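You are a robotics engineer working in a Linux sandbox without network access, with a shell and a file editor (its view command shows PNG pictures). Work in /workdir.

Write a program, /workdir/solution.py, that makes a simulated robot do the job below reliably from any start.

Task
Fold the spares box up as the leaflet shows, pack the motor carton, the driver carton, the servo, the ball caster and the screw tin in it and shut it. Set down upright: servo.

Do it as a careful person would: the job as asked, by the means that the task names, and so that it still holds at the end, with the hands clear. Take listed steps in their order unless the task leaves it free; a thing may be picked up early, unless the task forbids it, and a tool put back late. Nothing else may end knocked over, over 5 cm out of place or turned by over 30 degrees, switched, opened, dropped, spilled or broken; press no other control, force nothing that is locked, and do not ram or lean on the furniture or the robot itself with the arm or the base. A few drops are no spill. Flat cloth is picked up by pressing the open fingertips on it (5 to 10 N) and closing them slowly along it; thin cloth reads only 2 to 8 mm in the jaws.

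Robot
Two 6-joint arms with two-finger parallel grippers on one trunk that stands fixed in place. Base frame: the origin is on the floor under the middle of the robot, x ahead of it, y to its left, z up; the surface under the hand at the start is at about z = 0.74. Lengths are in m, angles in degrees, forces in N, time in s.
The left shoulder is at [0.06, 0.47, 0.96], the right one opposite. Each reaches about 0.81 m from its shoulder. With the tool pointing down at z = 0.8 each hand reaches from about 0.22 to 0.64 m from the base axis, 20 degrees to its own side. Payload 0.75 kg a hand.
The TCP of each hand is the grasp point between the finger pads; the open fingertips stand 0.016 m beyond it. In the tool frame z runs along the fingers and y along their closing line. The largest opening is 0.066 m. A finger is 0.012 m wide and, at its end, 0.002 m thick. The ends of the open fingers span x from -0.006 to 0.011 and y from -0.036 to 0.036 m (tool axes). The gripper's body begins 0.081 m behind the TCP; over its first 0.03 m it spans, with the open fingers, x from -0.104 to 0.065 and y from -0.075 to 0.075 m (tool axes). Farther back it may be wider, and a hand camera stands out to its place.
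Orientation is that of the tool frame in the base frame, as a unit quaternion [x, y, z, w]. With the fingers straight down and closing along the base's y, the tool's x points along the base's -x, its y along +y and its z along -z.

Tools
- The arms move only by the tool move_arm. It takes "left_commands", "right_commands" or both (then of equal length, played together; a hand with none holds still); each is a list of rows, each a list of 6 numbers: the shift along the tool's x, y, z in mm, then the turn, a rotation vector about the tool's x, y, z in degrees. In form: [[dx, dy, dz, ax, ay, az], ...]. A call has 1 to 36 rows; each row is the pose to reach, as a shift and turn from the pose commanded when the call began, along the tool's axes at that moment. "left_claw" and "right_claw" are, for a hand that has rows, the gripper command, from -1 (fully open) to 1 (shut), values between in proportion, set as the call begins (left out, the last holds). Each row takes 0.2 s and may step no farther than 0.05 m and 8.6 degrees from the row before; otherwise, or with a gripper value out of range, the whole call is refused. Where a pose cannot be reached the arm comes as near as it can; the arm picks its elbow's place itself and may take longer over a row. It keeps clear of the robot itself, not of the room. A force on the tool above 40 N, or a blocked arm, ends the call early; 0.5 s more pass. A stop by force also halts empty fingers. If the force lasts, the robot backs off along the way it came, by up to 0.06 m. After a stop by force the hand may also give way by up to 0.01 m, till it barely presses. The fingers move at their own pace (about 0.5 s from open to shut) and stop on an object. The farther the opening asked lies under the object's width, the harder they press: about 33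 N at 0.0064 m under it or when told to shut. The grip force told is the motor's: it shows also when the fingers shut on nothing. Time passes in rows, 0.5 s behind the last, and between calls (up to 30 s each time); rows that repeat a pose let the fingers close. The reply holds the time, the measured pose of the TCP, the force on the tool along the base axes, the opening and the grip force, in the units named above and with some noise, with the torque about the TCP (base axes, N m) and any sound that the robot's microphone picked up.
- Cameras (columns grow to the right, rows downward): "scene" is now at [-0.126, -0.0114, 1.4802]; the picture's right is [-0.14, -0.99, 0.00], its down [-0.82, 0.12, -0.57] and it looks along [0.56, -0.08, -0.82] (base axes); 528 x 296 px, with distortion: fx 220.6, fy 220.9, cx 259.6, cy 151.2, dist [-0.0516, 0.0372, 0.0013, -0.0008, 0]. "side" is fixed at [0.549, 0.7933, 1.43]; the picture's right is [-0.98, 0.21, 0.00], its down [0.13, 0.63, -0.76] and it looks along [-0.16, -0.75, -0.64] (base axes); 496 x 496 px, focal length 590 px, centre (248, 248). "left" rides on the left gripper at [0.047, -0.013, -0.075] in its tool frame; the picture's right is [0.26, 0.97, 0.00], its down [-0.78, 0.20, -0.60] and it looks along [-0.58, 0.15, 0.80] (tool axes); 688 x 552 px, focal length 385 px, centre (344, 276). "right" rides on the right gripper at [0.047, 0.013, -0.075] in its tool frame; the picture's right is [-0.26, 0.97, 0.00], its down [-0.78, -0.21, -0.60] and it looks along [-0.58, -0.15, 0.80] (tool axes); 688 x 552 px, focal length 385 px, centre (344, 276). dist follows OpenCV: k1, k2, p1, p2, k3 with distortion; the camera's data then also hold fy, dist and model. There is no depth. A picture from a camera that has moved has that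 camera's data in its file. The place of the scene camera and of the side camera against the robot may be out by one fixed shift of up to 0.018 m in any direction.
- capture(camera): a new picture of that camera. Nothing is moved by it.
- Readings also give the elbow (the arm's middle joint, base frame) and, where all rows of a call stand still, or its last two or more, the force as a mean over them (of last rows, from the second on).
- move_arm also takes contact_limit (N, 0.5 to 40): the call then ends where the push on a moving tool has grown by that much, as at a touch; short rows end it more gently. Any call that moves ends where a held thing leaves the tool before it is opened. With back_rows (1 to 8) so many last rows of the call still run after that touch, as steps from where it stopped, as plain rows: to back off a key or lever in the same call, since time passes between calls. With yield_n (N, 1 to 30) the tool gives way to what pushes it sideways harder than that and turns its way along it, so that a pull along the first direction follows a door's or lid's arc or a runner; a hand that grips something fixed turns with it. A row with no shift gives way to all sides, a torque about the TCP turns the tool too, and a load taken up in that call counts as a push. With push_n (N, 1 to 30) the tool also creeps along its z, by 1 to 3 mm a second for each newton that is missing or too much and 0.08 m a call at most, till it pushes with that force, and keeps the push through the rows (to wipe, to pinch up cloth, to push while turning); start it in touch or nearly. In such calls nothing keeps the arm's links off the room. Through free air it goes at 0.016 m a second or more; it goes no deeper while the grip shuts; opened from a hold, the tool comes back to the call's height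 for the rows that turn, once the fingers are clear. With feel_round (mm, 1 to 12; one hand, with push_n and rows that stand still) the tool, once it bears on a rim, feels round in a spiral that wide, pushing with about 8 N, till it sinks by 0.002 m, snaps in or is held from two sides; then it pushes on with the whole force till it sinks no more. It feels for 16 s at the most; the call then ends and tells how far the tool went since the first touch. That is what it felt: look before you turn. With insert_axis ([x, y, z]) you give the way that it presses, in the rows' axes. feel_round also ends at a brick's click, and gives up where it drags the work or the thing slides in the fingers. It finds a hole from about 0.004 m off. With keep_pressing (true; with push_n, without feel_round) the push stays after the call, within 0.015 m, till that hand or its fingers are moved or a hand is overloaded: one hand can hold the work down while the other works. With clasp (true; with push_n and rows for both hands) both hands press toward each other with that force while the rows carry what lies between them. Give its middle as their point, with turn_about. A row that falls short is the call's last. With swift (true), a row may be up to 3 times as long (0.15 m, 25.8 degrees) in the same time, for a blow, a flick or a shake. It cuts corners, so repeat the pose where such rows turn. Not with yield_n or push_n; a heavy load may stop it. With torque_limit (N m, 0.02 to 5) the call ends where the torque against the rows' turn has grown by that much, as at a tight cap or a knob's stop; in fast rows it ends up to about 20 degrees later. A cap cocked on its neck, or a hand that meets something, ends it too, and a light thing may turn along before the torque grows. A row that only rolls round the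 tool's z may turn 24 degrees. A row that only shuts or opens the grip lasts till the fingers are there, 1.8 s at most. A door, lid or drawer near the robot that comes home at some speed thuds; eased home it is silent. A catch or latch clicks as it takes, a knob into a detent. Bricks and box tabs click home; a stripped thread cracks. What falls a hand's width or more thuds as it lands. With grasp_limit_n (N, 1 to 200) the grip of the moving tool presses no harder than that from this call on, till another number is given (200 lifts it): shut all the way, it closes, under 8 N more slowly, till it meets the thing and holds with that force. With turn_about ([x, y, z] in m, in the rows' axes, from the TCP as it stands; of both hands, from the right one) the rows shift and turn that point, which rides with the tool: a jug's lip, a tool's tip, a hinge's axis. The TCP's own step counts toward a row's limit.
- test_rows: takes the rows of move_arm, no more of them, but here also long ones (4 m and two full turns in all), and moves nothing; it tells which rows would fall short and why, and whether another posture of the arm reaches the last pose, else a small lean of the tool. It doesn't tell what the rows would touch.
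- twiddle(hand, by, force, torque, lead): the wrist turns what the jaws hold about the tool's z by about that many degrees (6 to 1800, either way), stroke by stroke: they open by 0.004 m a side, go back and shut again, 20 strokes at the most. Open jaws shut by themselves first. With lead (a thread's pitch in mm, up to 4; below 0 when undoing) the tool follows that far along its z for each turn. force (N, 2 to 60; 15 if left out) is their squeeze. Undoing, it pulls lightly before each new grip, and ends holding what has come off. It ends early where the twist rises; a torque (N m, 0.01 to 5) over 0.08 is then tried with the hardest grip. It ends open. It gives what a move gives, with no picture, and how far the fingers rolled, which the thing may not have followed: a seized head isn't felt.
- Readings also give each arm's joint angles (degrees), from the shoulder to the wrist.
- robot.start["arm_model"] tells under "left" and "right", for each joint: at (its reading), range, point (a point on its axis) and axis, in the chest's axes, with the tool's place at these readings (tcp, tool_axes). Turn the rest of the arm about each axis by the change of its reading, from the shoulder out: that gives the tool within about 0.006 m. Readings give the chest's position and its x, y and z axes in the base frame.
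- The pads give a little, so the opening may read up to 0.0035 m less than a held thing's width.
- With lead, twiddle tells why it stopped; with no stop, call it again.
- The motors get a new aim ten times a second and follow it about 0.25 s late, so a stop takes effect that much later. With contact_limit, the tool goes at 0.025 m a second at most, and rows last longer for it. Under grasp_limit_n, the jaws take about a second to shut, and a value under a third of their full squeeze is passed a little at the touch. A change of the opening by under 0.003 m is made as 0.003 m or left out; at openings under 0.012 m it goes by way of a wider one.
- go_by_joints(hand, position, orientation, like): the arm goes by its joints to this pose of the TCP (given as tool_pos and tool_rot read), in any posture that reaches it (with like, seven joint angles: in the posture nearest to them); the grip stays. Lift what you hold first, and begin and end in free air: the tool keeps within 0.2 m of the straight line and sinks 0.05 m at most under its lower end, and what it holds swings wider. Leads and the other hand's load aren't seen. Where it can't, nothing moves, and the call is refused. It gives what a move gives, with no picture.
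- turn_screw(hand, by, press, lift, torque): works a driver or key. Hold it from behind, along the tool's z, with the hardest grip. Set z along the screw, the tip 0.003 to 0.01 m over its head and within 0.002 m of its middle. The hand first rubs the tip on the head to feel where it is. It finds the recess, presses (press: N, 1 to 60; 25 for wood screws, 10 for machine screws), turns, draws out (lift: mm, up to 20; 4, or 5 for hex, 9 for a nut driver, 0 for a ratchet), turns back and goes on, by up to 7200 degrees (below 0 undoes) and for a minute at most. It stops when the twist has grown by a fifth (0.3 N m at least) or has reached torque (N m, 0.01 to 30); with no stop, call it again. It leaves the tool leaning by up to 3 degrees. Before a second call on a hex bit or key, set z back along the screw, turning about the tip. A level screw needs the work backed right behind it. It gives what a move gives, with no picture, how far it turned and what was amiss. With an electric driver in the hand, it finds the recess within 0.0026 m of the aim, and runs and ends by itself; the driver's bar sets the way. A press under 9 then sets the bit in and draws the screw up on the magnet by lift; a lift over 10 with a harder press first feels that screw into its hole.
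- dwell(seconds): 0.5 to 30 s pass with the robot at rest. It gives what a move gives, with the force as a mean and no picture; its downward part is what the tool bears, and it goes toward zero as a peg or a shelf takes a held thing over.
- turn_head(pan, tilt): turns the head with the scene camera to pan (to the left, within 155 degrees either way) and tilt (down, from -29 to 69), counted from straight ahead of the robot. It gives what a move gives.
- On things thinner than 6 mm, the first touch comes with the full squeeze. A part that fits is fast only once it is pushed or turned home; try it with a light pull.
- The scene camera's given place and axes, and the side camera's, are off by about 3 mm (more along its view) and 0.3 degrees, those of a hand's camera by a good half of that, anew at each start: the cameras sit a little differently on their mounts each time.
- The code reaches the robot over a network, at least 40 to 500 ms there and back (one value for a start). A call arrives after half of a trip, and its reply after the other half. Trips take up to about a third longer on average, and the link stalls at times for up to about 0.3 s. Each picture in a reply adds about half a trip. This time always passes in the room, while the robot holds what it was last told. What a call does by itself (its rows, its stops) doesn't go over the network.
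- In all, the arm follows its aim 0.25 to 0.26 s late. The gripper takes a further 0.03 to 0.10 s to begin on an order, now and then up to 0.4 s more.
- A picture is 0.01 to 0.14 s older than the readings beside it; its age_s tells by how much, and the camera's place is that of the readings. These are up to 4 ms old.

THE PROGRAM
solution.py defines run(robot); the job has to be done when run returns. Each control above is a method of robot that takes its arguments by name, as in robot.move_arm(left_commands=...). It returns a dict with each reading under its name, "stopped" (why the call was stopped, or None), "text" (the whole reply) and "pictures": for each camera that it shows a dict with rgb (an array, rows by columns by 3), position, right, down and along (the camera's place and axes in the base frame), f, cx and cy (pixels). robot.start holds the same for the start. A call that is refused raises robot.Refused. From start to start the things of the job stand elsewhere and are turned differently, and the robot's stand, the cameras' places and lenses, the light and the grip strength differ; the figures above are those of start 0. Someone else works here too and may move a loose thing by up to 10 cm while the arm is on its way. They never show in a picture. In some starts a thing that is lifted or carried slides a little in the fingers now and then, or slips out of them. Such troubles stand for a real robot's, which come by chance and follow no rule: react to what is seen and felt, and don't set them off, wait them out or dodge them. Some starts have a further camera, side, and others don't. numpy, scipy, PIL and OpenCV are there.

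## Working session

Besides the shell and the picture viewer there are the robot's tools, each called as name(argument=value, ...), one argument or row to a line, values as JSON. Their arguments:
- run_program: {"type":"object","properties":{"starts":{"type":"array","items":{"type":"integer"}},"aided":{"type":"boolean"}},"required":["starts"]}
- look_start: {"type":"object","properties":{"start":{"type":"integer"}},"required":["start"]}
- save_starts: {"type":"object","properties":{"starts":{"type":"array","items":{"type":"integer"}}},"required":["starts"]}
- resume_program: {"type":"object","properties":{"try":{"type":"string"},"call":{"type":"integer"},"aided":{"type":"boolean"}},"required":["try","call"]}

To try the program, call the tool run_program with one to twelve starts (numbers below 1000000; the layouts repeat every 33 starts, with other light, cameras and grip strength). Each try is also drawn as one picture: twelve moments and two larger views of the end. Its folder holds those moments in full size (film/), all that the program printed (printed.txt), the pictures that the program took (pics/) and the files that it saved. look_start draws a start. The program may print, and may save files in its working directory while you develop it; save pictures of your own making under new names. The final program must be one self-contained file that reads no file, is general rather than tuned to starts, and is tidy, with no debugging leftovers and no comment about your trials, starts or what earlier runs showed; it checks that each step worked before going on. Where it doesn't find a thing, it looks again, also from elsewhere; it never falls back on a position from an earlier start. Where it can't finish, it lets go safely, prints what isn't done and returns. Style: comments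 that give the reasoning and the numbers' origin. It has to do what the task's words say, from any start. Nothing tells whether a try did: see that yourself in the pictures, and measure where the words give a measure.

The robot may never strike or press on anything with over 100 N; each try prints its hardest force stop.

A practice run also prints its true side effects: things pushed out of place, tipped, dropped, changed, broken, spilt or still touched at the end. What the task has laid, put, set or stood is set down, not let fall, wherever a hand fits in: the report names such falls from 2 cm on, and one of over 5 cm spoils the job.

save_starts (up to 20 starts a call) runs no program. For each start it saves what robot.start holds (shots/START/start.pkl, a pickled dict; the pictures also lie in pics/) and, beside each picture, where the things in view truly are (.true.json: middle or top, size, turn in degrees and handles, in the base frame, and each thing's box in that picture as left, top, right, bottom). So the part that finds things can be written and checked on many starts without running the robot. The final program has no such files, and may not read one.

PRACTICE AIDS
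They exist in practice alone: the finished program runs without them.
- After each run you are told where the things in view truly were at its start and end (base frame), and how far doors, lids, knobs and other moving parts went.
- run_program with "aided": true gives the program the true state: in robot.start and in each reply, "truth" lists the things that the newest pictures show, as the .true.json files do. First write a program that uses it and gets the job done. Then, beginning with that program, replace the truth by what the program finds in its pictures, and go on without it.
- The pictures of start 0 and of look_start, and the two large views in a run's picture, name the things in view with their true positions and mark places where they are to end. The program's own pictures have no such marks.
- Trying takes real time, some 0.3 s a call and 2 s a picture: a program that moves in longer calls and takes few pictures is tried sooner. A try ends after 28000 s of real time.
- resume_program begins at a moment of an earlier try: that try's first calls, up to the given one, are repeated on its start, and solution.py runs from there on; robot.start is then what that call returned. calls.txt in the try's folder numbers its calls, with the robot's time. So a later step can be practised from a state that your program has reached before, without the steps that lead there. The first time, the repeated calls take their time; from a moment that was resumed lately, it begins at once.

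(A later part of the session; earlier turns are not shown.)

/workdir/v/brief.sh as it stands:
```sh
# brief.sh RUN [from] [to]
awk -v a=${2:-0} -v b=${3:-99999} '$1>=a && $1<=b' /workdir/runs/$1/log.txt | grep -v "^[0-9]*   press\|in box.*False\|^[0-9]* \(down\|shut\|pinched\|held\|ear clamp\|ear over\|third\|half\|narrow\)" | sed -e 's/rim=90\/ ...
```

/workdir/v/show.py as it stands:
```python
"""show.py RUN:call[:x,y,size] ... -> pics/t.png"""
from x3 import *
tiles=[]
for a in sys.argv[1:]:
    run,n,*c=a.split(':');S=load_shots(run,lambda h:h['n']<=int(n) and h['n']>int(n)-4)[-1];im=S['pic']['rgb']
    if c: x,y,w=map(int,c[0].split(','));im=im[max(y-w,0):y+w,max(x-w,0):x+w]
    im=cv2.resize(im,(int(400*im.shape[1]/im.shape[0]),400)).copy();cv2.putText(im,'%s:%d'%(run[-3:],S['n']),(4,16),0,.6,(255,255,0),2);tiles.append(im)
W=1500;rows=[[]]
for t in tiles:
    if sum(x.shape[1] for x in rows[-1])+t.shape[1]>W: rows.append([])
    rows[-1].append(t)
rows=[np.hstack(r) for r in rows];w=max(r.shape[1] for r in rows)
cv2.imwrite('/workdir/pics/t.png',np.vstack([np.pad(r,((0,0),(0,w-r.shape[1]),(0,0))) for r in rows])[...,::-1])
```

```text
truly, at the end (base frame, m): green plug middle [0.331, -0.415, 0.746], turned -90.0 degrees; yellow plug middle [0.331, -0.37, 0.746], turned -90.0 degrees; green lead middle [0.455, -0.417, 0.743]; orange plug middle [0.331, -0.325, 0.746], turned -90.0 degrees; yellow lead middle [0.455, -0.372, 0.743]; orange lead middle [0.455, -0.327, 0.743]; red plug middle [0.331, -0.28, 0.746], turned -90.0 degrees; red lead middle [0.455, -0.282, 0.743]; green plug middle [0.579, -0.415, 0.746], turned -90.0 degrees; yellow plug middle [0.579, -0.37, 0.746], turned -90.0 degrees; orange t-shirt middle [0.533, 0.74, 0.77], its own corners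 (two of the hem, then the upper outer ends) [[0.456, 0.76, 0.742], [0.522, 0.711, 0.745], [0.521, 0.654, 0.741], [0.478, 0.829, 0.741]], the middle of its top edge [0.632, 0.715, 0.749], 18% lying open; orange plug middle [0.579, -0.325, 0.746], turned -90.0 degrees; red plug middle [0.579, -0.28, 0.746], turned -90.0 degrees
truly, parts that move: spares box left side turns from 90 (shut) to 0 (open) degrees: 0 at the start, -0.1 to 130.7 on the way, 89.1 at the end; spares box left front ear turns from 90 (shut) to 0 (open) degrees: -0 at the start, -1.3 to 140.9 on the way, 89.6 at the end; spares box left back ear turns from 90 (shut) to 0 (open) degrees: 0 at the start, 0 to 142.1 on the way, 89.6 at the end; spares box front wall turns from 90 (shut) to 0 (open) degrees: -0 at the start, -0.8 to 91.4 on the way, 89.4 at the end; spares box wall top turns from 90 (shut) to 0 (open) degrees: -0 at the start, -0.1 to 96.8 on the way, 81.2 at the end; spares box back wall turns from 90 (shut) to 0 (open) degrees: -0 at the start, -2.5 to 90.6 on the way, 87.3 at the end; spares box inner wall turns from 90 (shut) to 0 (open) degrees: 0 at the start, 0 to 108.9 on the way, 97.8 at the end; spares box left lid wing turns from 90 (shut) to 0 (open) degrees: 0 at the start, -0.1 to 146 on the way, 87.5 at the end
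beginning the step anew: the fingers do not get down beside the motor carton

start 127: the program ran to its end; ended at 1503 s after 846 calls; force stops 0; side effects: none; picture: runs/062_start127/film.png
truly, at the start (base frame, m): spares box middle [0.441, 0.067, 0.741], turned 1.0 degrees; motor carton middle [0.566, -0.214, 0.755], turned -89.0 degrees; spares box inside top [0.441, 0.069, 0.743], turned 1.0 degrees; driver carton middle [0.663, -0.211, 0.749], turned -44.0 degrees; servo middle [0.453, -0.246, 0.755], turned 126.0 degrees; ball caster middle [0.46, -0.176, 0.751], turned -131.0 degrees; screw tin middle [0.315, -0.143, 0.75], turned 30.0 degrees; red lead middle [0.455, -0.332, 0.743]; red plug middle [0.331, -0.33, 0.746], turned -90.0 degrees; orange lead middle [0.455, -0.377, 0.743]; orange plug middle [0.331, -0.375, 0.746], turned -90.0 degrees; spares box left side middle [0.326, 0.064, 0.741], turned to 0.0 degrees (shut 90.0, open 0.0); yellow lead middle [0.455, -0.422, 0.743]; yellow plug middle [0.331, -0.42, 0.746], turned -90.0 degrees; spares box left back ear middle [0.324, 0.163, 0.741], turned to 0.0 degrees (shut 90.0, open 0.0); spares box left front ear middle [0.329, -0.037, 0.741], turned to -0.0 degrees (shut 90.0, open 0.0)
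truly, at the end (base frame, m): green plug middle [0.331, -0.465, 0.746], turned -90.0 degrees; yellow plug middle [0.331, -0.42, 0.746], turned -90.0 degrees; orange plug middle [0.331, -0.375, 0.746], turned -90.0 degrees; green lead middle [0.455, -0.467, 0.743]; yellow lead middle [0.455, -0.422, 0.743]; red plug middle [0.331, -0.33, 0.746], turned -90.0 degrees; orange lead middle [0.455, -0.377, 0.743]; red lead middle [0.455, -0.332, 0.743]; green plug middle [0.579, -0.465, 0.746], turned -90.0 degrees; orange t-shirt middle [0.533, 0.69, 0.77], its own corners (two of the hem, then the upper outer ends) [[0.456, 0.71, 0.742], [0.522, 0.661, 0.745], [0.521, 0.604, 0.741], [0.478, 0.779, 0.741]], the middle of its top edge [0.632, 0.665, 0.749], 18% lying open; yellow plug middle [0.579, -0.42, 0.746], turned -90.0 degrees; orange plug middle [0.579, -0.375, 0.746], turned -90.0 degrees; red plug middle [0.579, -0.33, 0.746], turned -90.0 degrees
truly, parts that move: spares box left side turns from 90 (shut) to 0 (open) degrees: 0 at the start, -0.2 to 131.5 on the way, 89.2 at the end; spares box left back ear turns from 90 (shut) to 0 (open) degrees: 0 at the start, 0 to 141.8 on the way, 89.5 at the end; spares box left front ear turns from 90 (shut) to 0 (open) degrees: -0 at the start, -1.4 to 140.9 on the way, 89.6 at the end; spares box lid flap turns from 90 (shut) to 0 (open) degrees: 0 at the start, -14.7 to 105.7 on the way, 86.2 at the end; spares box back wall turns from 90 (shut) to 0 (open) degrees: -0 at the start, -10.2 to 90.6 on the way, 87.2 at the end; spares box lid turns from 90 (shut) to 0 (open) degrees: 0 at the start, -0.7 to 93.3 on the way, 93.3 at the end; spares box left lid wing turns from 90 (shut) to 0 (open) degrees: 0 at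 the start, -0.1 to 145.6 on the way, 87.5 at the end; spares box right lid wing turns from 90 (shut) to 0 (open) degrees: 0 at the start, 0 to 145.5 on the way, 87.5 at the end
beginning the step anew: the box has been moved
beginning the step anew: the screw tin has been moved

start 128: the program ran to its end; ended at 1983 s after 923 calls; force stops 0; side effects: none; picture: runs/062_start128/film.png
truly, at the start (base frame, m): spares box middle [0.437, 0.299, 0.741], turned 24.0 degrees; motor carton middle [0.531, -0.027, 0.755], turned -164.0 degrees; spares box inside top [0.437, 0.301, 0.743], turned 24.0 degrees; driver carton middle [0.383, -0.127, 0.749], turned 79.0 degrees; servo middle [0.551, 0.057, 0.755], turned -178.0 degrees; ball caster middle [0.271, 0.001, 0.751], turned 55.0 degrees; screw tin middle [0.399, -0.011, 0.75], turned 163.0 degrees; red plug middle [0.331, -0.18, 0.746], turned -90.0 degrees; orange plug middle [0.331, -0.225, 0.746], turned -90.0 degrees; red lead middle [0.455, -0.182, 0.743]; orange lead middle [0.455, -0.227, 0.743]; yellow plug middle [0.331, -0.27, 0.746], turned -90.0 degrees; spares box left side middle [0.333, 0.252, 0.741], turned to 0.0 degrees (shut 90.0, open 0.0); spares box left back ear middle [0.293, 0.342, 0.741], turned to 0.0 degrees (shut 90.0, open 0.0); yellow lead middle [0.455, -0.272, 0.743]; spares box left front ear middle [0.375, 0.159, 0.741], turned to -0.0 degrees (shut 90.0, open 0.0)
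truly, at the end (base frame, m): green plug middle [0.331, -0.315, 0.746], turned -90.0 degrees; green lead middle [0.455, -0.317, 0.743]; yellow plug middle [0.331, -0.27, 0.746], turned -90.0 degrees; yellow lead middle [0.455, -0.272, 0.743]; orange plug middle [0.331, -0.225, 0.746], turned -90.0 degrees; orange lead middle [0.455, -0.227, 0.743]; green plug middle [0.579, -0.315, 0.746], turned -90.0 degrees; red plug middle [0.331, -0.18, 0.746], turned -90.0 degrees; yellow plug middle [0.579, -0.27, 0.746], turned -90.0 degrees; red lead middle [0.455, -0.182, 0.743]; wiring chart middle [0.739, -0.525, 0.873], turned -90.0 degrees
truly, parts that move: spares box left side turns from 90 (shut) to 0 (open) degrees: 0 at the start, -0.1 to 130.3 on the way, 89.1 at the end; spares box left back ear turns from 90 (shut) to 0 (open) degrees: 0 at the start, 0 to 142.1 on the way, 89.8 at the end; spares box left front ear turns from 90 (shut) to 0 (open) degrees: -0 at the start, -0.9 to 141.5 on the way, 89.6 at the end; spares box lid turns from 90 (shut) to 0 (open) degrees: -0 at the start, -3.9 to 92.7 on the way, 92.7 at the end; spares box lid flap turns from 90 (shut) to 0 (open) degrees: 0 at the start, -15 to 105.1 on the way, 86.9 at the end; spares box left lid wing turns from 90 (shut) to 0 (open) degrees: 0 at the start, 0 to 144.6 on the way, 87.5 at the end; spares box right lid wing turns from 90 (shut) to 0 (open) degrees: 0 at the start, 0 to 145.9 on the way, 87.5 at the end; spares box back wall turns from 90 (shut) to 0 (open) degrees: -0 at the start, -5 to 90.6 on the way, 87.4 at the end
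beginning the step anew: stopped in row 7 (right hand): the held thing left the tool; the commanded pose is now the measured one

start 129: the program ran to its end; ended at 1459 s after 790 calls; force stops 0; side effects: none; picture: runs/062_start129/film.png
truly, at the start (base frame, m): spares box middle [0.416, -0.039, 0.741], turned 6.0 degrees; motor carton middle [0.556, -0.265, 0.755], turned 115.0 degrees; spares box inside top [0.416, -0.037, 0.743], turned 6.0 degrees; driver carton middle [0.462, -0.276, 0.749], turned 13.0 degrees; servo middle [0.66, -0.171, 0.755], turned 114.0 degrees; ball caster middle [0.66, -0.259, 0.751], turned 177.0 degrees; screw tin middle [0.301, -0.25, 0.75], turned -87.0 degrees; spares box back wall middle [0.407, 0.06, 0.741], turned to -0.0 degrees (shut 90.0, open 0.0); spares box left back ear middle [0.293, 0.048, 0.741], turned to 0.0 degrees (shut 90.0, open 0.0); red plug middle [0.331, -0.38, 0.746], turned -90.0 degrees; spares box left lid wing middle [0.294, 0.146, 0.741], turned to 0.0 degrees (shut 90.0, open 0.0); spares box lid middle [0.397, 0.154, 0.741], turned to 0.0 degrees (shut 90.0, open 0.0); orange plug middle [0.331, -0.425, 0.746], turned -90.0 degrees; red lead middle [0.455, -0.382, 0.743]; spares box left side middle [0.303, -0.05, 0.741], turned to 0.0 degrees (shut 90.0, open 0.0); orange lead middle [0.455, -0.427, 0.743]
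truly, at the end (base frame, m): green plug middle [0.331, -0.515, 0.746], turned -90.0 degrees; yellow plug middle [0.331, -0.47, 0.746], turned -90.0 degrees; orange plug middle [0.331, -0.425, 0.746], turned -90.0 degrees; red plug middle [0.331, -0.38, 0.746], turned -90.0 degrees; green lead middle [0.455, -0.517, 0.743]; yellow lead middle [0.455, -0.472, 0.743]; orange lead middle [0.455, -0.427, 0.743]; red lead middle [0.455, -0.382, 0.743]; orange t-shirt middle [0.533, 0.64, 0.77], its own corners (two of the hem, then the upper outer ends) [[0.456, 0.66, 0.742], [0.522, 0.611, 0.745], [0.521, 0.554, 0.741], [0.478, 0.729, 0.741]], the middle of its top edge [0.632, 0.615, 0.749], 18% lying open; green plug middle [0.579, -0.515, 0.746], turned -90.0 degrees; yellow plug middle [0.579, -0.47, 0.746], turned -90.0 degrees; orange plug middle [0.579, -0.425, 0.746], turned -90.0 degrees; red plug middle [0.579, -0.38, 0.746], turned -90.0 degrees
truly, parts that move: spares box back wall turns from 90 (shut) to 0 (open) degrees: -0 at the start, -1.3 to 90.6 on the way, 87.3 at the end; spares box left back ear turns from 90 (shut) to 0 (open) degrees: 0 at the start, 0 to 141.9 on the way, 89.7 at the end; spares box left lid wing turns from 90 (shut) to 0 (open) degrees: 0 at the start, -0.1 to 145.2 on the way, 87.5 at the end; spares box lid turns from 90 (shut) to 0 (open) degrees: 0 at the start, -2.3 to 93.1 on the way, 93.1 at the end; spares box left side turns from 90 (shut) to 0 (open) degrees: 0 at the start, -0.1 to 130.2 on the way, 89.2 at the end; spares box inner wall turns from 90 (shut) to 0 (open) degrees: 0 at the start, 0 to 108.7 on the way, 99.4 at the end; spares box wall top turns from 90 (shut) to 0 (open) degrees: -0 at the start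, -0.2 to 94.6 on the way, 79.5 at the end; spares box right lid wing turns from 90 (shut) to 0 (open) degrees: 0 at the start, 0 to 145.3 on the way, 87.5 at the end
beginning the step anew: the screw tin has been moved

start 130: the program ran to its end; ended at 1640 s after 886 calls; force stops 0; side effects: none; picture: runs/062_start130/film.png
truly, at the start (base frame, m): spares box middle [0.383, 0.235, 0.741], turned 16.0 degrees; motor carton middle [0.547, -0.06, 0.755], turned 22.0 degrees; spares box inside top [0.383, 0.237, 0.743], turned 16.0 degrees; driver carton middle [0.403, -0.006, 0.749], turned -151.0 degrees; servo middle [0.293, -0.127, 0.755], turned 9.0 degrees; ball caster middle [0.275, -0.001, 0.751], turned 32.0 degrees; screw tin middle [0.381, -0.098, 0.75], turned -97.0 degrees; red plug middle [0.281, -0.18, 0.746], turned -90.0 degrees; red lead middle [0.405, -0.182, 0.743]; spares box back wall middle [0.356, 0.33, 0.741], turned to -0.0 degrees (shut 90.0, open 0.0); spares box front wall middle [0.411, 0.14, 0.741], turned to -0.0 degrees (shut 90.0, open 0.0); orange plug middle [0.281, -0.225, 0.746], turned -90.0 degrees; spares box right side middle [0.493, 0.267, 0.741], turned to 0.0 degrees (shut 90.0, open 0.0); spares box left side middle [0.274, 0.203, 0.741], turned to 0.0 degrees (shut 90.0, open 0.0); orange lead middle [0.405, -0.227, 0.743]; spares box inner wall middle [0.425, 0.09, 0.741], turned to 0.0 degrees (shut 90.0, open 0.0)
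truly, at the end (base frame, m): green plug middle [0.281, -0.315, 0.746], turned -90.0 degrees; green lead middle [0.405, -0.317, 0.743]; yellow plug middle [0.281, -0.27, 0.746], turned -90.0 degrees; yellow lead middle [0.405, -0.272, 0.743]; green plug middle [0.529, -0.315, 0.746], turned -90.0 degrees; orange plug middle [0.281, -0.225, 0.746], turned -90.0 degrees; orange lead middle [0.405, -0.227, 0.743]; wiring chart middle [0.689, -0.525, 0.873], turned -90.0 degrees; yellow plug middle [0.529, -0.27, 0.746], turned -90.0 degrees; red plug middle [0.281, -0.18, 0.746], turned -90.0 degrees; red lead middle [0.405, -0.182, 0.743]; orange plug middle [0.529, -0.225, 0.746], turned -90.0 degrees; leaflet middle [0.662, 0.275, 0.873], turned -92.0 degrees; orange t-shirt middle [0.483, 0.84, 0.77], its own corners (two of the hem, then the upper outer ends) [[0.405, 0.861, 0.742], [0.472, 0.811, 0.745], [0.471, 0.754, 0.741], [0.428, 0.929, 0.741]], the middle of its top edge [0.582, 0.815, 0.749], 18% lying open
truly, parts that move: spares box back wall turns from 90 (shut) to 0 (open) degrees: -0 at the start, -4.7 to 90.6 on the way, 87.2 at the end; spares box front wall turns from 90 (shut) to 0 (open) degrees: -0 at the start, -2.2 to 91 on the way, 89.4 at the end; spares box right side turns from 90 (shut) to 0 (open) degrees: 0 at the start, -0.1 to 131 on the way, 89.2 at the end; spares box left side turns from 90 (shut) to 0 (open) degrees: 0 at the start, -0.1 to 129.9 on the way, 89.2 at the end; spares box inner wall turns from 90 (shut) to 0 (open) degrees: 0 at the start, 0 to 110.5 on the way, 97.3 at the end; spares box lid flap turns from 90 (shut) to 0 (open) degrees: 0 at the start, -14.1 to 104.9 on the way, 86.3 at the end; spares box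 lid turns from 90 (shut) to 0 (open) degrees: 0 at the start, -0.6 to 93.3 on the way, 93.3 at the end; spares box right lid wing turns from 90 (shut) to 0 (open) degrees: 0 at the start, 0 to 143 on the way, 87.5 at the end
beginning the step anew: the motor carton is not between the fingers

start 131: the program ran to its end; ended at 290 s after 203 calls; force stops 0; side effects: none; picture: runs/062_start131/film.png
truly, at the start (base frame, m): spares box middle [0.447, 0.084, 0.741], turned -22.0 degrees; motor carton middle [0.628, -0.182, 0.755], turned 50.0 degrees; spares box inside top [0.448, 0.086, 0.743], turned -22.0 degrees; driver carton middle [0.606, -0.079, 0.749], turned -125.0 degrees; servo middle [0.356, -0.121, 0.755], turned 23.0 degrees; ball caster middle [0.466, -0.192, 0.751], turned 38.0 degrees; screw tin middle [0.373, -0.19, 0.75], turned -13.0 degrees; spares box left side middle [0.341, 0.126, 0.741], turned to 0.0 degrees (shut 90.0, open 0.0); spares box left back ear middle [0.377, 0.218, 0.741], turned to 0.0 degrees (shut 90.0, open 0.0); spares box left front ear middle [0.303, 0.032, 0.741], turned to -0.0 degrees (shut 90.0, open 0.0); spares box front wall middle [0.41, -0.008, 0.741], turned to -0.0 degrees (shut 90.0, open 0.0); spares box back wall middle [0.484, 0.176, 0.741], turned to -0.0 degrees (shut 90.0, open 0.0); spares box wall top middle [0.401, -0.032, 0.741], turned to -0.0 degrees (shut 90.0, open 0.0); red plug middle [0.381, -0.28, 0.746], turned -90.0 degrees; spares box inner wall middle [0.391, -0.056, 0.741], turned to 0.0 degrees (shut 90.0, open 0.0); spares box left lid wing middle [0.422, 0.305, 0.741], turned to 0.0 degrees (shut 90.0, open 0.0)
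truly, at the end (base frame, m): spares box middle [0.397, 0.158, 0.741], turned -16.0 degrees; motor carton middle [0.628, -0.182, 0.755], turned 50.0 degrees; spares box inside top [0.397, 0.159, 0.743], turned -16.0 degrees; driver carton middle [0.606, -0.079, 0.749], turned -125.0 degrees; servo middle [0.531, -0.149, 0.755], turned 22.0 degrees; ball caster middle [0.466, -0.192, 0.751], turned 38.0 degrees; screw tin middle [0.373, -0.19, 0.75], turned -13.0 degrees; spares box left lid wing middle [0.35, 0.375, 0.742], turned to 0.0 degrees (shut 90.0, open 0.0); green plug middle [0.381, -0.415, 0.746], turned -90.0 degrees; spares box left back ear middle [0.314, 0.284, 0.742], turned to 0.4 degrees (shut 90.0, open 0.0); spares box lid middle [0.449, 0.344, 0.741], turned to -0.0 degrees (shut 90.0, open 0.0); yellow plug middle [0.381, -0.37, 0.746], turned -90.0 degrees; spares box lid flap middle [0.473, 0.43, 0.741], turned to 0.0 degrees (shut 90.0, open 0.0); spares box back wall middle [0.424, 0.253, 0.741], turned to 0.0 degrees (shut 90.0, open 0.0); orange plug middle [0.381, -0.325, 0.746], turned -90.0 degrees; green lead middle [0.505, -0.417, 0.743]
truly, parts that move: spares box left side turns from 90 (shut) to 0 (open) degrees: 0 at the start, 0 to 0.4 on the way, 0.4 at the end; spares box left back ear turns from 90 (shut) to 0 (open) degrees: 0 at the start, 0 to 0.4 on the way, 0.4 at the end; spares box left front ear turns from 90 (shut) to 0 (open) degrees: -0 at the start, -0 to -0 on the way, -0 at the end; spares box front wall turns from 90 (shut) to 0 (open) degrees: -0 at the start, -0 to 0.2 on the way, 0.1 at the end; spares box back wall turns from 90 (shut) to 0 (open) degrees: -0 at the start, -0 to 0.1 on the way, 0 at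 the end; spares box wall top turns from 90 (shut) to 0 (open) degrees: -0 at the start, -0 to -0 on the way, 0 at the end; spares box inner wall turns from 90 (shut) to 0 (open) degrees: 0 at the start, 0 to 0 on the way, 0 at the end; spares box left lid wing turns from 90 (shut) to 0 (open) degrees: 0 at the start, 0 to 0 on the way, 0 at the end

start 151: the program ran to its end; ended at 1445 s after 815 calls; force stops 0; side effects: none; picture: runs/062_start151/film.png
truly, at the start (base frame, m): spares box middle [0.426, 0.165, 0.741], turned 8.0 degrees; motor carton middle [0.581, -0.086, 0.755], turned -58.0 degrees; spares box inside top [0.426, 0.167, 0.743], turned 8.0 degrees; driver carton middle [0.472, -0.176, 0.749], turned 147.0 degrees; servo middle [0.413, -0.071, 0.755], turned -164.0 degrees; ball caster middle [0.349, -0.119, 0.751], turned -99.0 degrees; screw tin middle [0.269, -0.057, 0.75], turned 94.0 degrees; spares box left side middle [0.313, 0.15, 0.741], turned to 0.0 degrees (shut 90.0, open 0.0); spares box left front ear middle [0.327, 0.049, 0.741], turned to -0.0 degrees (shut 90.0, open 0.0); spares box front wall middle [0.439, 0.067, 0.741], turned to -0.0 degrees (shut 90.0, open 0.0); spares box wall top middle [0.443, 0.041, 0.741], turned to -0.0 degrees (shut 90.0, open 0.0); spares box left back ear middle [0.3, 0.248, 0.741], turned to 0.0 degrees (shut 90.0, open 0.0); spares box inner wall middle [0.446, 0.016, 0.741], turned to 0.0 degrees (shut 90.0, open 0.0); red plug middle [0.281, -0.23, 0.746], turned -90.0 degrees; spares box back wall middle [0.413, 0.264, 0.741], turned to -0.0 degrees (shut 90.0, open 0.0); red lead middle [0.405, -0.232, 0.743]
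truly, at the end (base frame, m): green plug middle [0.281, -0.365, 0.746], turned -90.0 degrees; green lead middle [0.405, -0.367, 0.743]; yellow plug middle [0.281, -0.32, 0.746], turned -90.0 degrees; yellow lead middle [0.405, -0.322, 0.743]; orange plug middle [0.281, -0.275, 0.746], turned -90.0 degrees; orange lead middle [0.405, -0.277, 0.743]; green plug middle [0.529, -0.365, 0.746], turned -90.0 degrees; yellow plug middle [0.529, -0.32, 0.746], turned -90.0 degrees; red plug middle [0.281, -0.23, 0.746], turned -90.0 degrees; red lead middle [0.405, -0.232, 0.743]; wiring chart middle [0.689, -0.575, 0.873], turned -90.0 degrees; orange plug middle [0.529, -0.275, 0.746], turned -90.0 degrees; orange t-shirt middle [0.483, 0.79, 0.77], its own corners (two of the hem, then the upper outer ends) [[0.405, 0.811, 0.742], [0.472, 0.761, 0.745], [0.471, 0.704, 0.741], [0.428, 0.879, 0.741]], the middle of its top edge [0.582, 0.765, 0.749], 18% lying open; red plug middle [0.529, -0.23, 0.746], turned -90.0 degrees
truly, parts that move: spares box left side turns from 90 (shut) to 0 (open) degrees: 0 at the start, -0.1 to 130.6 on the way, 89.2 at the end; spares box left front ear turns from 90 (shut) to 0 (open) degrees: -0 at the start, -1.1 to 141.5 on the way, 89.6 at the end; spares box front wall turns from 90 (shut) to 0 (open) degrees: -0 at the start, -1.7 to 91.4 on the way, 89.5 at the end; spares box wall top turns from 90 (shut) to 0 (open) degrees: -0 at the start, -0.1 to 95 on the way, 77.2 at the end; spares box left back ear turns from 90 (shut) to 0 (open) degrees: 0 at the start, 0 to 142 on the way, 89.6 at the end; spares box inner wall turns from 90 (shut) to 0 (open) degrees: 0 at the start, 0 to 109.9 on the way, 101.6 at the end; spares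 box back wall turns from 90 (shut) to 0 (open) degrees: -0 at the start, -3.6 to 90.6 on the way, 87.2 at the end; spares box lid flap turns from 90 (shut) to 0 (open) degrees: 0 at the start, -15.9 to 105.9 on the way, 86.2 at the end

start 152: the program ran to its end; ended at 1515 s after 924 calls; force stops 0; side effects: none; picture: runs/062_start152/film.png
truly, at the start (base frame, m): spares box middle [0.472, 0.04, 0.741], turned -3.0 degrees; motor carton middle [0.562, -0.17, 0.755], turned -73.0 degrees; spares box inside top [0.472, 0.042, 0.743], turned -3.0 degrees; driver carton middle [0.668, -0.192, 0.749], turned 0.0 degrees; servo middle [0.438, -0.186, 0.755], turned -21.0 degrees; ball caster middle [0.37, -0.187, 0.751], turned -179.0 degrees; screw tin middle [0.3, -0.182, 0.75], turned -163.0 degrees; spares box left side middle [0.358, 0.046, 0.741], turned to 0.0 degrees (shut 90.0, open 0.0); spares box left back ear middle [0.363, 0.145, 0.741], turned to 0.0 degrees (shut 90.0, open 0.0); spares box left front ear middle [0.353, -0.056, 0.741], turned to -0.0 degrees (shut 90.0, open 0.0); red plug middle [0.331, -0.28, 0.746], turned -90.0 degrees; spares box back wall middle [0.477, 0.139, 0.741], turned to -0.0 degrees (shut 90.0, open 0.0); spares box left lid wing middle [0.378, 0.241, 0.741], turned to 0.0 degrees (shut 90.0, open 0.0); orange plug middle [0.331, -0.325, 0.746], turned -90.0 degrees; red lead middle [0.455, -0.282, 0.743]; spares box front wall middle [0.467, -0.059, 0.741], turned to -0.0 degrees (shut 90.0, open 0.0)
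truly, at the end (base frame, m): spares box middle [0.359, 0.002, 0.741], turned 0.0 degrees; motor carton middle [0.41, 0.008, 0.758], turned -91.0 degrees; spares box inside top [0.359, 0.004, 0.743], turned 0.0 degrees; driver carton middle [0.695, -0.176, 0.749], turned -4.0 degrees; servo middle [0.363, -0.02, 0.758], turned 91.0 degrees; ball caster middle [0.365, 0.04, 0.754], turned -175.0 degrees; screw tin middle [0.313, 0.037, 0.753], turned -164.0 degrees; red plug middle [0.579, -0.28, 0.746], turned -90.0 degrees; orange plug middle [0.579, -0.325, 0.746], turned -90.0 degrees; yellow plug middle [0.579, -0.37, 0.746], turned -90.0 degrees; red lead middle [0.455, -0.282, 0.743]; orange lead middle [0.455, -0.327, 0.743]; spares box right front ear middle [0.422, -0.071, 0.765], turned to 89.6 degrees (shut 90.0, open 0.0); green plug middle [0.579, -0.415, 0.746], turned -90.0 degrees; leaflet middle [0.72, 0.059, 0.873], turned -88.0 degrees; yellow lead middle [0.455, -0.372, 0.743]
truly, parts that move: spares box left side turns from 90 (shut) to 0 (open) degrees: 0 at the start, -0.1 to 130.4 on the way, 88.6 at the end; spares box left back ear turns from 90 (shut) to 0 (open) degrees: 0 at the start, 0 to 141.6 on the way, 83.9 at the end; spares box left front ear turns from 90 (shut) to 0 (open) degrees: -0 at the start, -1.3 to 140.6 on the way, 89.6 at the end; spares box back wall turns from 90 (shut) to 0 (open) degrees: -0 at the start, -2.7 to 82.7 on the way, 35 at the end; spares box left lid wing turns from 90 (shut) to 0 (open) degrees: 0 at the start, -0.2 to 142.6 on the way, 85 at the end; spares box front wall turns from 90 (shut) to 0 (open) degrees: -0 at the start, -1.2 to 91.2 on the way, 89.5 at the end; spares box inner wall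 turns from 90 (shut) to 0 (open) degrees: 0 at the start, 0 to 114.3 on the way, 102.2 at the end; spares box wall top turns from 90 (shut) to 0 (open) degrees: -0 at the start, -0.2 to 92.5 on the way, 76.6 at the end
beginning the step anew: the ball caster has been moved
beginning the step anew: the driver carton is not between the fingers

start 153: the program ran to its end; ended at 1234 s after 605 calls; force stops 0; side effects: none; picture: runs/062_start153/film.png
truly, at the start (base frame, m): spares box middle [0.366, 0.163, 0.741], turned -14.0 degrees; motor carton middle [0.488, -0.143, 0.755], turned 28.0 degrees; spares box inside top [0.367, 0.165, 0.743], turned -14.0 degrees; driver carton middle [0.544, -0.03, 0.749], turned -86.0 degrees; servo middle [0.455, -0.064, 0.755], turned -120.0 degrees; ball caster middle [0.373, -0.092, 0.751], turned 85.0 degrees; screw tin middle [0.292, -0.085, 0.75], turned -32.0 degrees; spares box left side middle [0.255, 0.19, 0.741], turned to 0.0 degrees (shut 90.0, open 0.0); spares box front wall middle [0.343, 0.066, 0.741], turned to -0.0 degrees (shut 90.0, open 0.0); spares box left front ear middle [0.231, 0.091, 0.741], turned to -0.0 degrees (shut 90.0, open 0.0); spares box wall top middle [0.336, 0.041, 0.741], turned to -0.0 degrees (shut 90.0, open 0.0); spares box back wall middle [0.39, 0.259, 0.741], turned to -0.0 degrees (shut 90.0, open 0.0); spares box inner wall middle [0.33, 0.017, 0.741], turned to 0.0 degrees (shut 90.0, open 0.0); spares box left back ear middle [0.279, 0.286, 0.741], turned to 0.0 degrees (shut 90.0, open 0.0); spares box right side middle [0.477, 0.136, 0.741], turned to 0.0 degrees (shut 90.0, open 0.0); red plug middle [0.281, -0.23, 0.746], turned -90.0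 degrees
truly, at the end (base frame, m): spares box middle [0.388, 0.171, 0.742], turned -5.0 degrees; motor carton middle [0.488, -0.143, 0.755], turned 28.0 degrees; spares box inside top [0.389, 0.173, 0.743], turned -5.0 degrees; driver carton middle [0.585, -0.178, 0.749], turned -135.0 degrees; servo middle [0.608, -0.255, 0.755], turned -158.0 degrees; ball caster middle [0.389, -0.153, 0.751], turned 96.0 degrees; screw tin middle [0.283, -0.152, 0.75], turned -25.0 degrees; spares box left lid wing middle [0.302, 0.375, 0.742], turned to 1.1 degrees (shut 90.0, open 0.0); spares box left back ear middle [0.305, 0.277, 0.764], turned to 8.7 degrees (shut 90.0, open 0.0); spares box lid middle [0.405, 0.363, 0.741], turned to 0.0 degrees (shut 90.0, open 0.0); spares box lid flap middle [0.413, 0.453, 0.742], turned to 0.2 degrees (shut 90.0, open 0.0); green plug middle [0.281, -0.365, 0.746], turned -90.0 degrees; spares box back wall middle [0.397, 0.27, 0.742], turned to -0.1 degrees (shut 90.0, open 0.0); green lead middle [0.405, -0.367, 0.743]; spares box right back ear middle [0.467, 0.242, 0.769], turned to 80.3 degrees (shut 90.0, open 0.0); yellow plug middle [0.281, -0.32, 0.746], turned -90.0 degrees
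truly, parts that move: spares box left side turns from 90 (shut) to 0 (open) degrees: 0 at the start, -0.1 to 130.6 on the way, 77.7 at the end; spares box front wall turns from 90 (shut) to 0 (open) degrees: -0 at the start, -1.1 to 1.5 on the way, 0 at the end; spares box left front ear turns from 90 (shut) to 0 (open) degrees: -0 at the start, -0.8 to 141.6 on the way, 79.8 at the end; spares box wall top turns from 90 (shut) to 0 (open) degrees: -0 at the start, -0.1 to 0.3 on the way, -0.1 at the end; spares box back wall turns from 90 (shut) to 0 (open) degrees: -0 at the start, -6.1 to 3.3 on the way, -0.1 at the end; spares box inner wall turns from 90 (shut) to 0 (open) degrees: 0 at the start, -0.4 to 0.7 on the way, 0 at the end; spares box left back ear turns from 90 (shut) to 0 (open) degrees: 0 at the start, -1.1 to 48.8 on the way, 8.7 at the end; spares box right side turns from 90 (shut) to 0 (open) degrees: 0 at the start, -0.1 to 131.1 on the way, 77.7 at the end
```

```bash
cd /workdir; for r in 131 153; do echo == $r; W=170 sh v/brief.sh 062_start$r | tail -42; done
```

```text
== 131
95 calib s0.5 l3.2 l5.1 l2.2 l1.8 l1.8 l2.8 l1.7 l2.4 l2.1 l2.6 l1.6 r2.7 r1.7 r1.8 r2.1 r1.6 r3.9 r4.8 r2.1 r2.0 r3.2 r2.9 err(-4.7 -3.2 0.3) t146
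97 MARK calibrated t149
98 find screw tin 0.74 (0.447 0.084 -22) 
101 inspect screw tin 0.84 (0.447 0.084 -22) 
101 find motor carton 0.81 (0.447 0.084 -22) 
104 inspect motor carton 0.79 (0.447 0.084 -22) 
104 find driver carton 0.80 (0.447 0.084 -22) 
107 inspect driver carton 0.83 (0.447 0.084 -22) 
107 find servo 0.62 (0.447 0.084 -22) 
110 inspect servo 0.85 (0.447 0.084 -22) 
110 find ball caster 0.84 (0.447 0.084 -22) 
113 inspect ball caster 0.92 (0.447 0.084 -22) 
118 inspect servo 0.84 (0.447 0.084 -22) 
122 before servo 0.90 0.0 (0.447 0.084 -22) 
124 got (0.447 0.084 -22) tip[-10, -223, 6] F[-2, -2, 0] w19.2 
125 over (0.447 0.084 -22) tip[163, -187, 47] F[-19, -13, 1] w19.2 
127 put (0.447 0.084 -22) tip[164, -185, 6] F[-11, -6, -1] w19.2 
143 look err(0.5 0.1 -0.1)  (0.388 0.153 -17)
155 look err(0.4 0.3 -0.7)  (0.387 0.156 -16)
167 look err(1.1 0.4 -0.3)  (0.393 0.155 -16)
179 look err(1.2 0.6 -0.3)  (0.392 0.156 -16)
191 look err(0.8 0.4 -0.3)  (0.392 0.156 -16)
203 look err(0.9 -0.2 -0.1)  (0.392 0.156 -16)
203 END t318 cpu33
== 153
296 look err(0.2 0.5 -0.3) nS=78/78 nBE=20/9 (0.393 0.157 -0)
296 MARK 0 raise the near side wall t506
301 bare 30 (0.394 0.158 0) nS=78 nBE=9
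312 look err(0.6 0.5 0.0) nBE=20/9 (0.376 0.170 4)
323 # stopped in row 2 (left hand): the held thing left the tool; the commanded pose is now the measured one
330 look err(-0.3 -0.0 -0.6) nBE=20/9 fBE=21/20 (0.377 0.169 5)
336 ear grip (0.380 0.171 4) tip[116, 98, 5] F[2, -1, 0] w38.3 fBE=20
338 tipped (0.375 0.168 6) tip[102, 97, 19] F[6, -3, 6] w38.1 fS=52 fBE=10
346 look err(0.4 0.4 -0.1) nBE=20/9 fS=29/24 fBE=13/15 (0.367 0.170 5)
352 ear grip (0.362 0.179 1) tip[110, 98, 5] F[-2, 0, 0] w33.8 front=0 fS=26 fBE=11
353 # stopped in row 6 (left hand): the held thing left the tool; the commanded pose is now the measured one
355 tipped (0.395 0.156 19 t7) tip[100, 97, 17] F[2, -1, 4] w13.5 nS=66 back=3 nBE=10 fS=119 lid=4 fBE=-14
356 # stopped in row 6 (left hand): the held thing left the tool; the commanded pose is now the measured one
363 look err(2.4 -0.1 0.2) nS=78/66 nBE=20/10 fS=69/67 fBE=12/-3 (0.385 0.152 18)
376 look err(1.1 0.7 -0.0) nS=78/66 nBE=20/10 fBE=12/-3 (0.372 0.170 4)
382 clamped (0.373 0.170 5) tip[91, 0, 4] F[-1, 1, 12] w1.9 back=0 fS=91 nW=1 lid=-0 fBE=-2
387 over (0.375 0.169 4) tip[90, -1, 5] F[4, -5, 13] w2.2 fS=129 fFE=-0
395 look err(1.3 0.1 -0.1) nS=78/66 nBE=20/10 fS=78/78 fBE=-1/-2 (0.375 0.169 4)
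395 MARK 1 raise the far side wall t705
411 look err(0.8 0.6 -0.0) nS=78/66 nBE=20/10 (0.353 0.181 4)
439 look err(1.4 0.6 0.1) nS=78/66 nBE=20/10 fS=78/77 fFE=80/79 fBE=80/80 (0.357 0.182 3)
439 MARK 2 turn the far ears in t801
455 look err(-0.1 1.0 0.0) nS=78/66 nBE=20/10 (0.387 0.171 -5)
484 look err(-0.3 0.6 -0.3) nS=78/78 nFE=80/80 nBE=80/9 (0.386 0.170 -5)
484 MARK 3 turn the near ears in t892
493 tipped (0.388 0.171 -5) tip[-54, -26, 144] F[1, -3, -1] w0.0 nS=78 nFE=80
500 look err(-0.3 0.3 -0.3) front=1/0 nBE=80/9 (0.386 0.170 -5)
508 tipped (0.388 0.171 -5) tip[-54, -26, 144] F[2, -3, -1] w0.0 
515 look err(-0.3 0.3 -0.3) front=1/0 nBE=80/9 (0.386 0.170 -5)
523 tipped (0.388 0.171 -5) tip[-55, -27, 146] F[0, 0, -1] w0.0 
530 look err(-0.4 0.3 -0.3) front=1/0 nBE=80/9 (0.386 0.170 -5)
538 tipped (0.388 0.171 -5) tip[-54, -26, 147] F[-2, 3, 0] w0.0 
545 look err(-0.3 0.3 -0.3) front=1/0 nBE=80/9 (0.386 0.170 -5)
553 tipped (0.388 0.171 -5) tip[-54, -27, 147] F[-3, 7, 0] w0.0 
560 look err(-0.2 0.5 -0.2) front=1/0 nBE=80/9 (0.387 0.170 -5)
568 tipped (0.388 0.171 -5) tip[-54, -25, 149] F[-3, 6, 0] w0.0 
575 look err(-0.4 0.3 -0.3) front=1/0 nBE=80/9 (0.386 0.170 -5)
583 tipped (0.388 0.171 -5) tip[-55, -26, 146] F[2, -4, -1] w0.0 
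590 look err(-0.4 0.5 -0.3) front=1/0 nBE=80/9 (0.386 0.170 -5)
598 tipped (0.388 0.171 -5) tip[-55, -25, 145] F[2, -5, -1] w0.0 
605 look err(-0.2 0.3 -0.2) front=1/0 nBE=80/9 (0.387 0.170 -5)
605 END t1137 cpu67
```

```bash
cd /workdir; W=170 sh v/brief.sh 062_start152 | grep -v "in box.*True" | tail -42 | cut -c1-120; for r in runs/062*; do echo $r $(grep things $r/log.txt | tail -1); done
```

```text
671 look err(0.5 -4.2 -0.2) rim=82/77 inner=97/102 back=38/35 lid=2/-0 fW=100/87 (0.359 -0.003 -0)
682 inspect ball caster 0.45 (0.359 0.002 0) 
682 find ball caster 0.86 (0.359 0.002 0) 
685 inspect ball caster 0.87 (0.359 0.002 0) 
689 inspect ball caster 0.88 (0.359 0.002 0) 
693 before ball caster 0.82 1.0 (0.359 0.002 0) 
695 got (0.359 0.002 0) tip[-39, -155, 6] F[-1, -2, 0] w23.8 
696 over (0.359 0.002 0) tip[6, 38, 61] F[-14, -25, -1] w23.8 
698 put (0.359 0.002 0) tip[6, 41, 10] F[-11, -16, -2] w23.8 
711 inspect motor carton 0.83 (0.359 0.002 0) 
715 before motor carton 0.80 1.4 (0.359 0.002 0) 
717 got (0.359 0.002 0) tip[203, -166, 6] F[9, 6, -1] w29.5 
718 over (0.359 0.002 0) tip[48, 9, 60] F[-17, -22, 0] w29.5 
721 put (0.359 0.002 0) tip[52, 12, 10] F[3, 6, -1] w29.5 
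734 inspect driver carton 0.87 (0.359 0.002 0) 
738 before driver carton 0.85 1.0 (0.359 0.002 0) 
742 got (0.359 0.002 0) tip[298, -194, 11] F[-4, -1, 0] w0.0 
742 UPSET the driver carton is not between the fingers (0.359 0.002 0) 
746 things screw[-46,35,13] ball [6,38,14] motor[51,6,18] drive[336,-178,9] servo[79,-188,15]
747 look err(-1.6 -3.1 0.1) rim=82/77 inner=97/102 back=38/35 lid=2/-0 fW=100/87 (0.358 -0.003 0)
751 look err(-0.1 -4.6 -0.2) rim=82/77 inner=97/102 back=38/35 lid=2/-0 fW=100/87 (0.359 -0.004 -0)
762 inspect driver carton 0.86 (0.359 0.002 0) 
766 inspect driver carton 0.84 (0.359 0.002 0) 
769 inspect servo 0.79 (0.359 0.002 0) 
773 before servo 0.90 0.0 (0.359 0.002 0) 
776 got (0.359 0.002 0) tip[79, -183, 6] F[4, 4, 0] w19.2 
777 over (0.359 0.002 0) tip[5, -20, 63] F[-10, -16, 1] w19.2 
779 put (0.359 0.002 0) tip[4, -18, 9] F[-8, -11, -1] w19.2 
792 inspect driver carton 0.84 (0.359 0.002 0) 
803 inspect driver carton 0.85 (0.359 0.002 0) 
814 inspect driver carton 0.85 (0.359 0.002 0) 
825 inspect driver carton 0.85 (0.359 0.002 0) 
836 inspect driver carton 0.84 (0.359 0.002 0) 
847 inspect driver carton 0.85 (0.359 0.002 0) 
858 inspect driver carton 0.85 (0.359 0.002 0) 
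869 inspect driver carton 0.85 (0.359 0.002 0) 
880 inspect driver carton 0.84 (0.359 0.002 0) 
891 inspect driver carton 0.85 (0.359 0.002 0) 
902 inspect driver carton 0.84 (0.359 0.002 0) 
913 inspect driver carton 0.85 (0.359 0.002 0) 
924 inspect driver carton 0.84 (0.359 0.002 0) 
924 END t1635 cpu97
runs/062_start123 794 things screw[-46,40,13] ball [7,38,14] motor[52,6,18] drive[-48,-22,12] servo[6,-21,18]
runs/062_start124 832 things screw[-47,37,13] ball [7,40,14] motor[51,5,18] drive[-46,-25,12] servo[8,-22,18]
runs/062_start125 787 things screw[-47,39,13] ball [5,40,14] motor[50,7,18] drive[-48,-21,12] servo[3,-23,18]
runs/062_start126 824 things screw[-46,34,13] ball [7,41,14] motor[51,4,18] drive[-47,-24,12] servo[7,-21,18]
runs/062_start127 844 things screw[-46,36,13] ball [6,42,14] motor[52,8,18] drive[-44,-19,12] servo[7,-19,18]
runs/062_start128 921 things screw[-46,38,13] ball [5,40,14] motor[51,8,18] drive[-48,-20,12] servo[6,-20,18]
runs/062_start129 788 things screw[-46,36,13] ball [5,38,14] motor[52,8,18] drive[-48,-26,12] servo[5,-24,18]
runs/062_start130 884 things screw[-46,37,13] ball [5,43,14] motor[52,8,18] drive[-48,-21,12] servo[4,-19,18]
runs/062_start131
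runs/062_start151 813 things screw[-48,36,13] ball [4,40,14] motor[52,8,18] drive[-47,-23,12] servo[6,-21,18]
runs/062_start152 746 things screw[-46,35,13] ball [6,38,14] motor[51,6,18] drive[336,-178,9] servo[79,-188,15]
runs/062_start153
```

```bash
cd /workdir/v; python show.py 062_start131:203 062_start131:202
```

```text
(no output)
```

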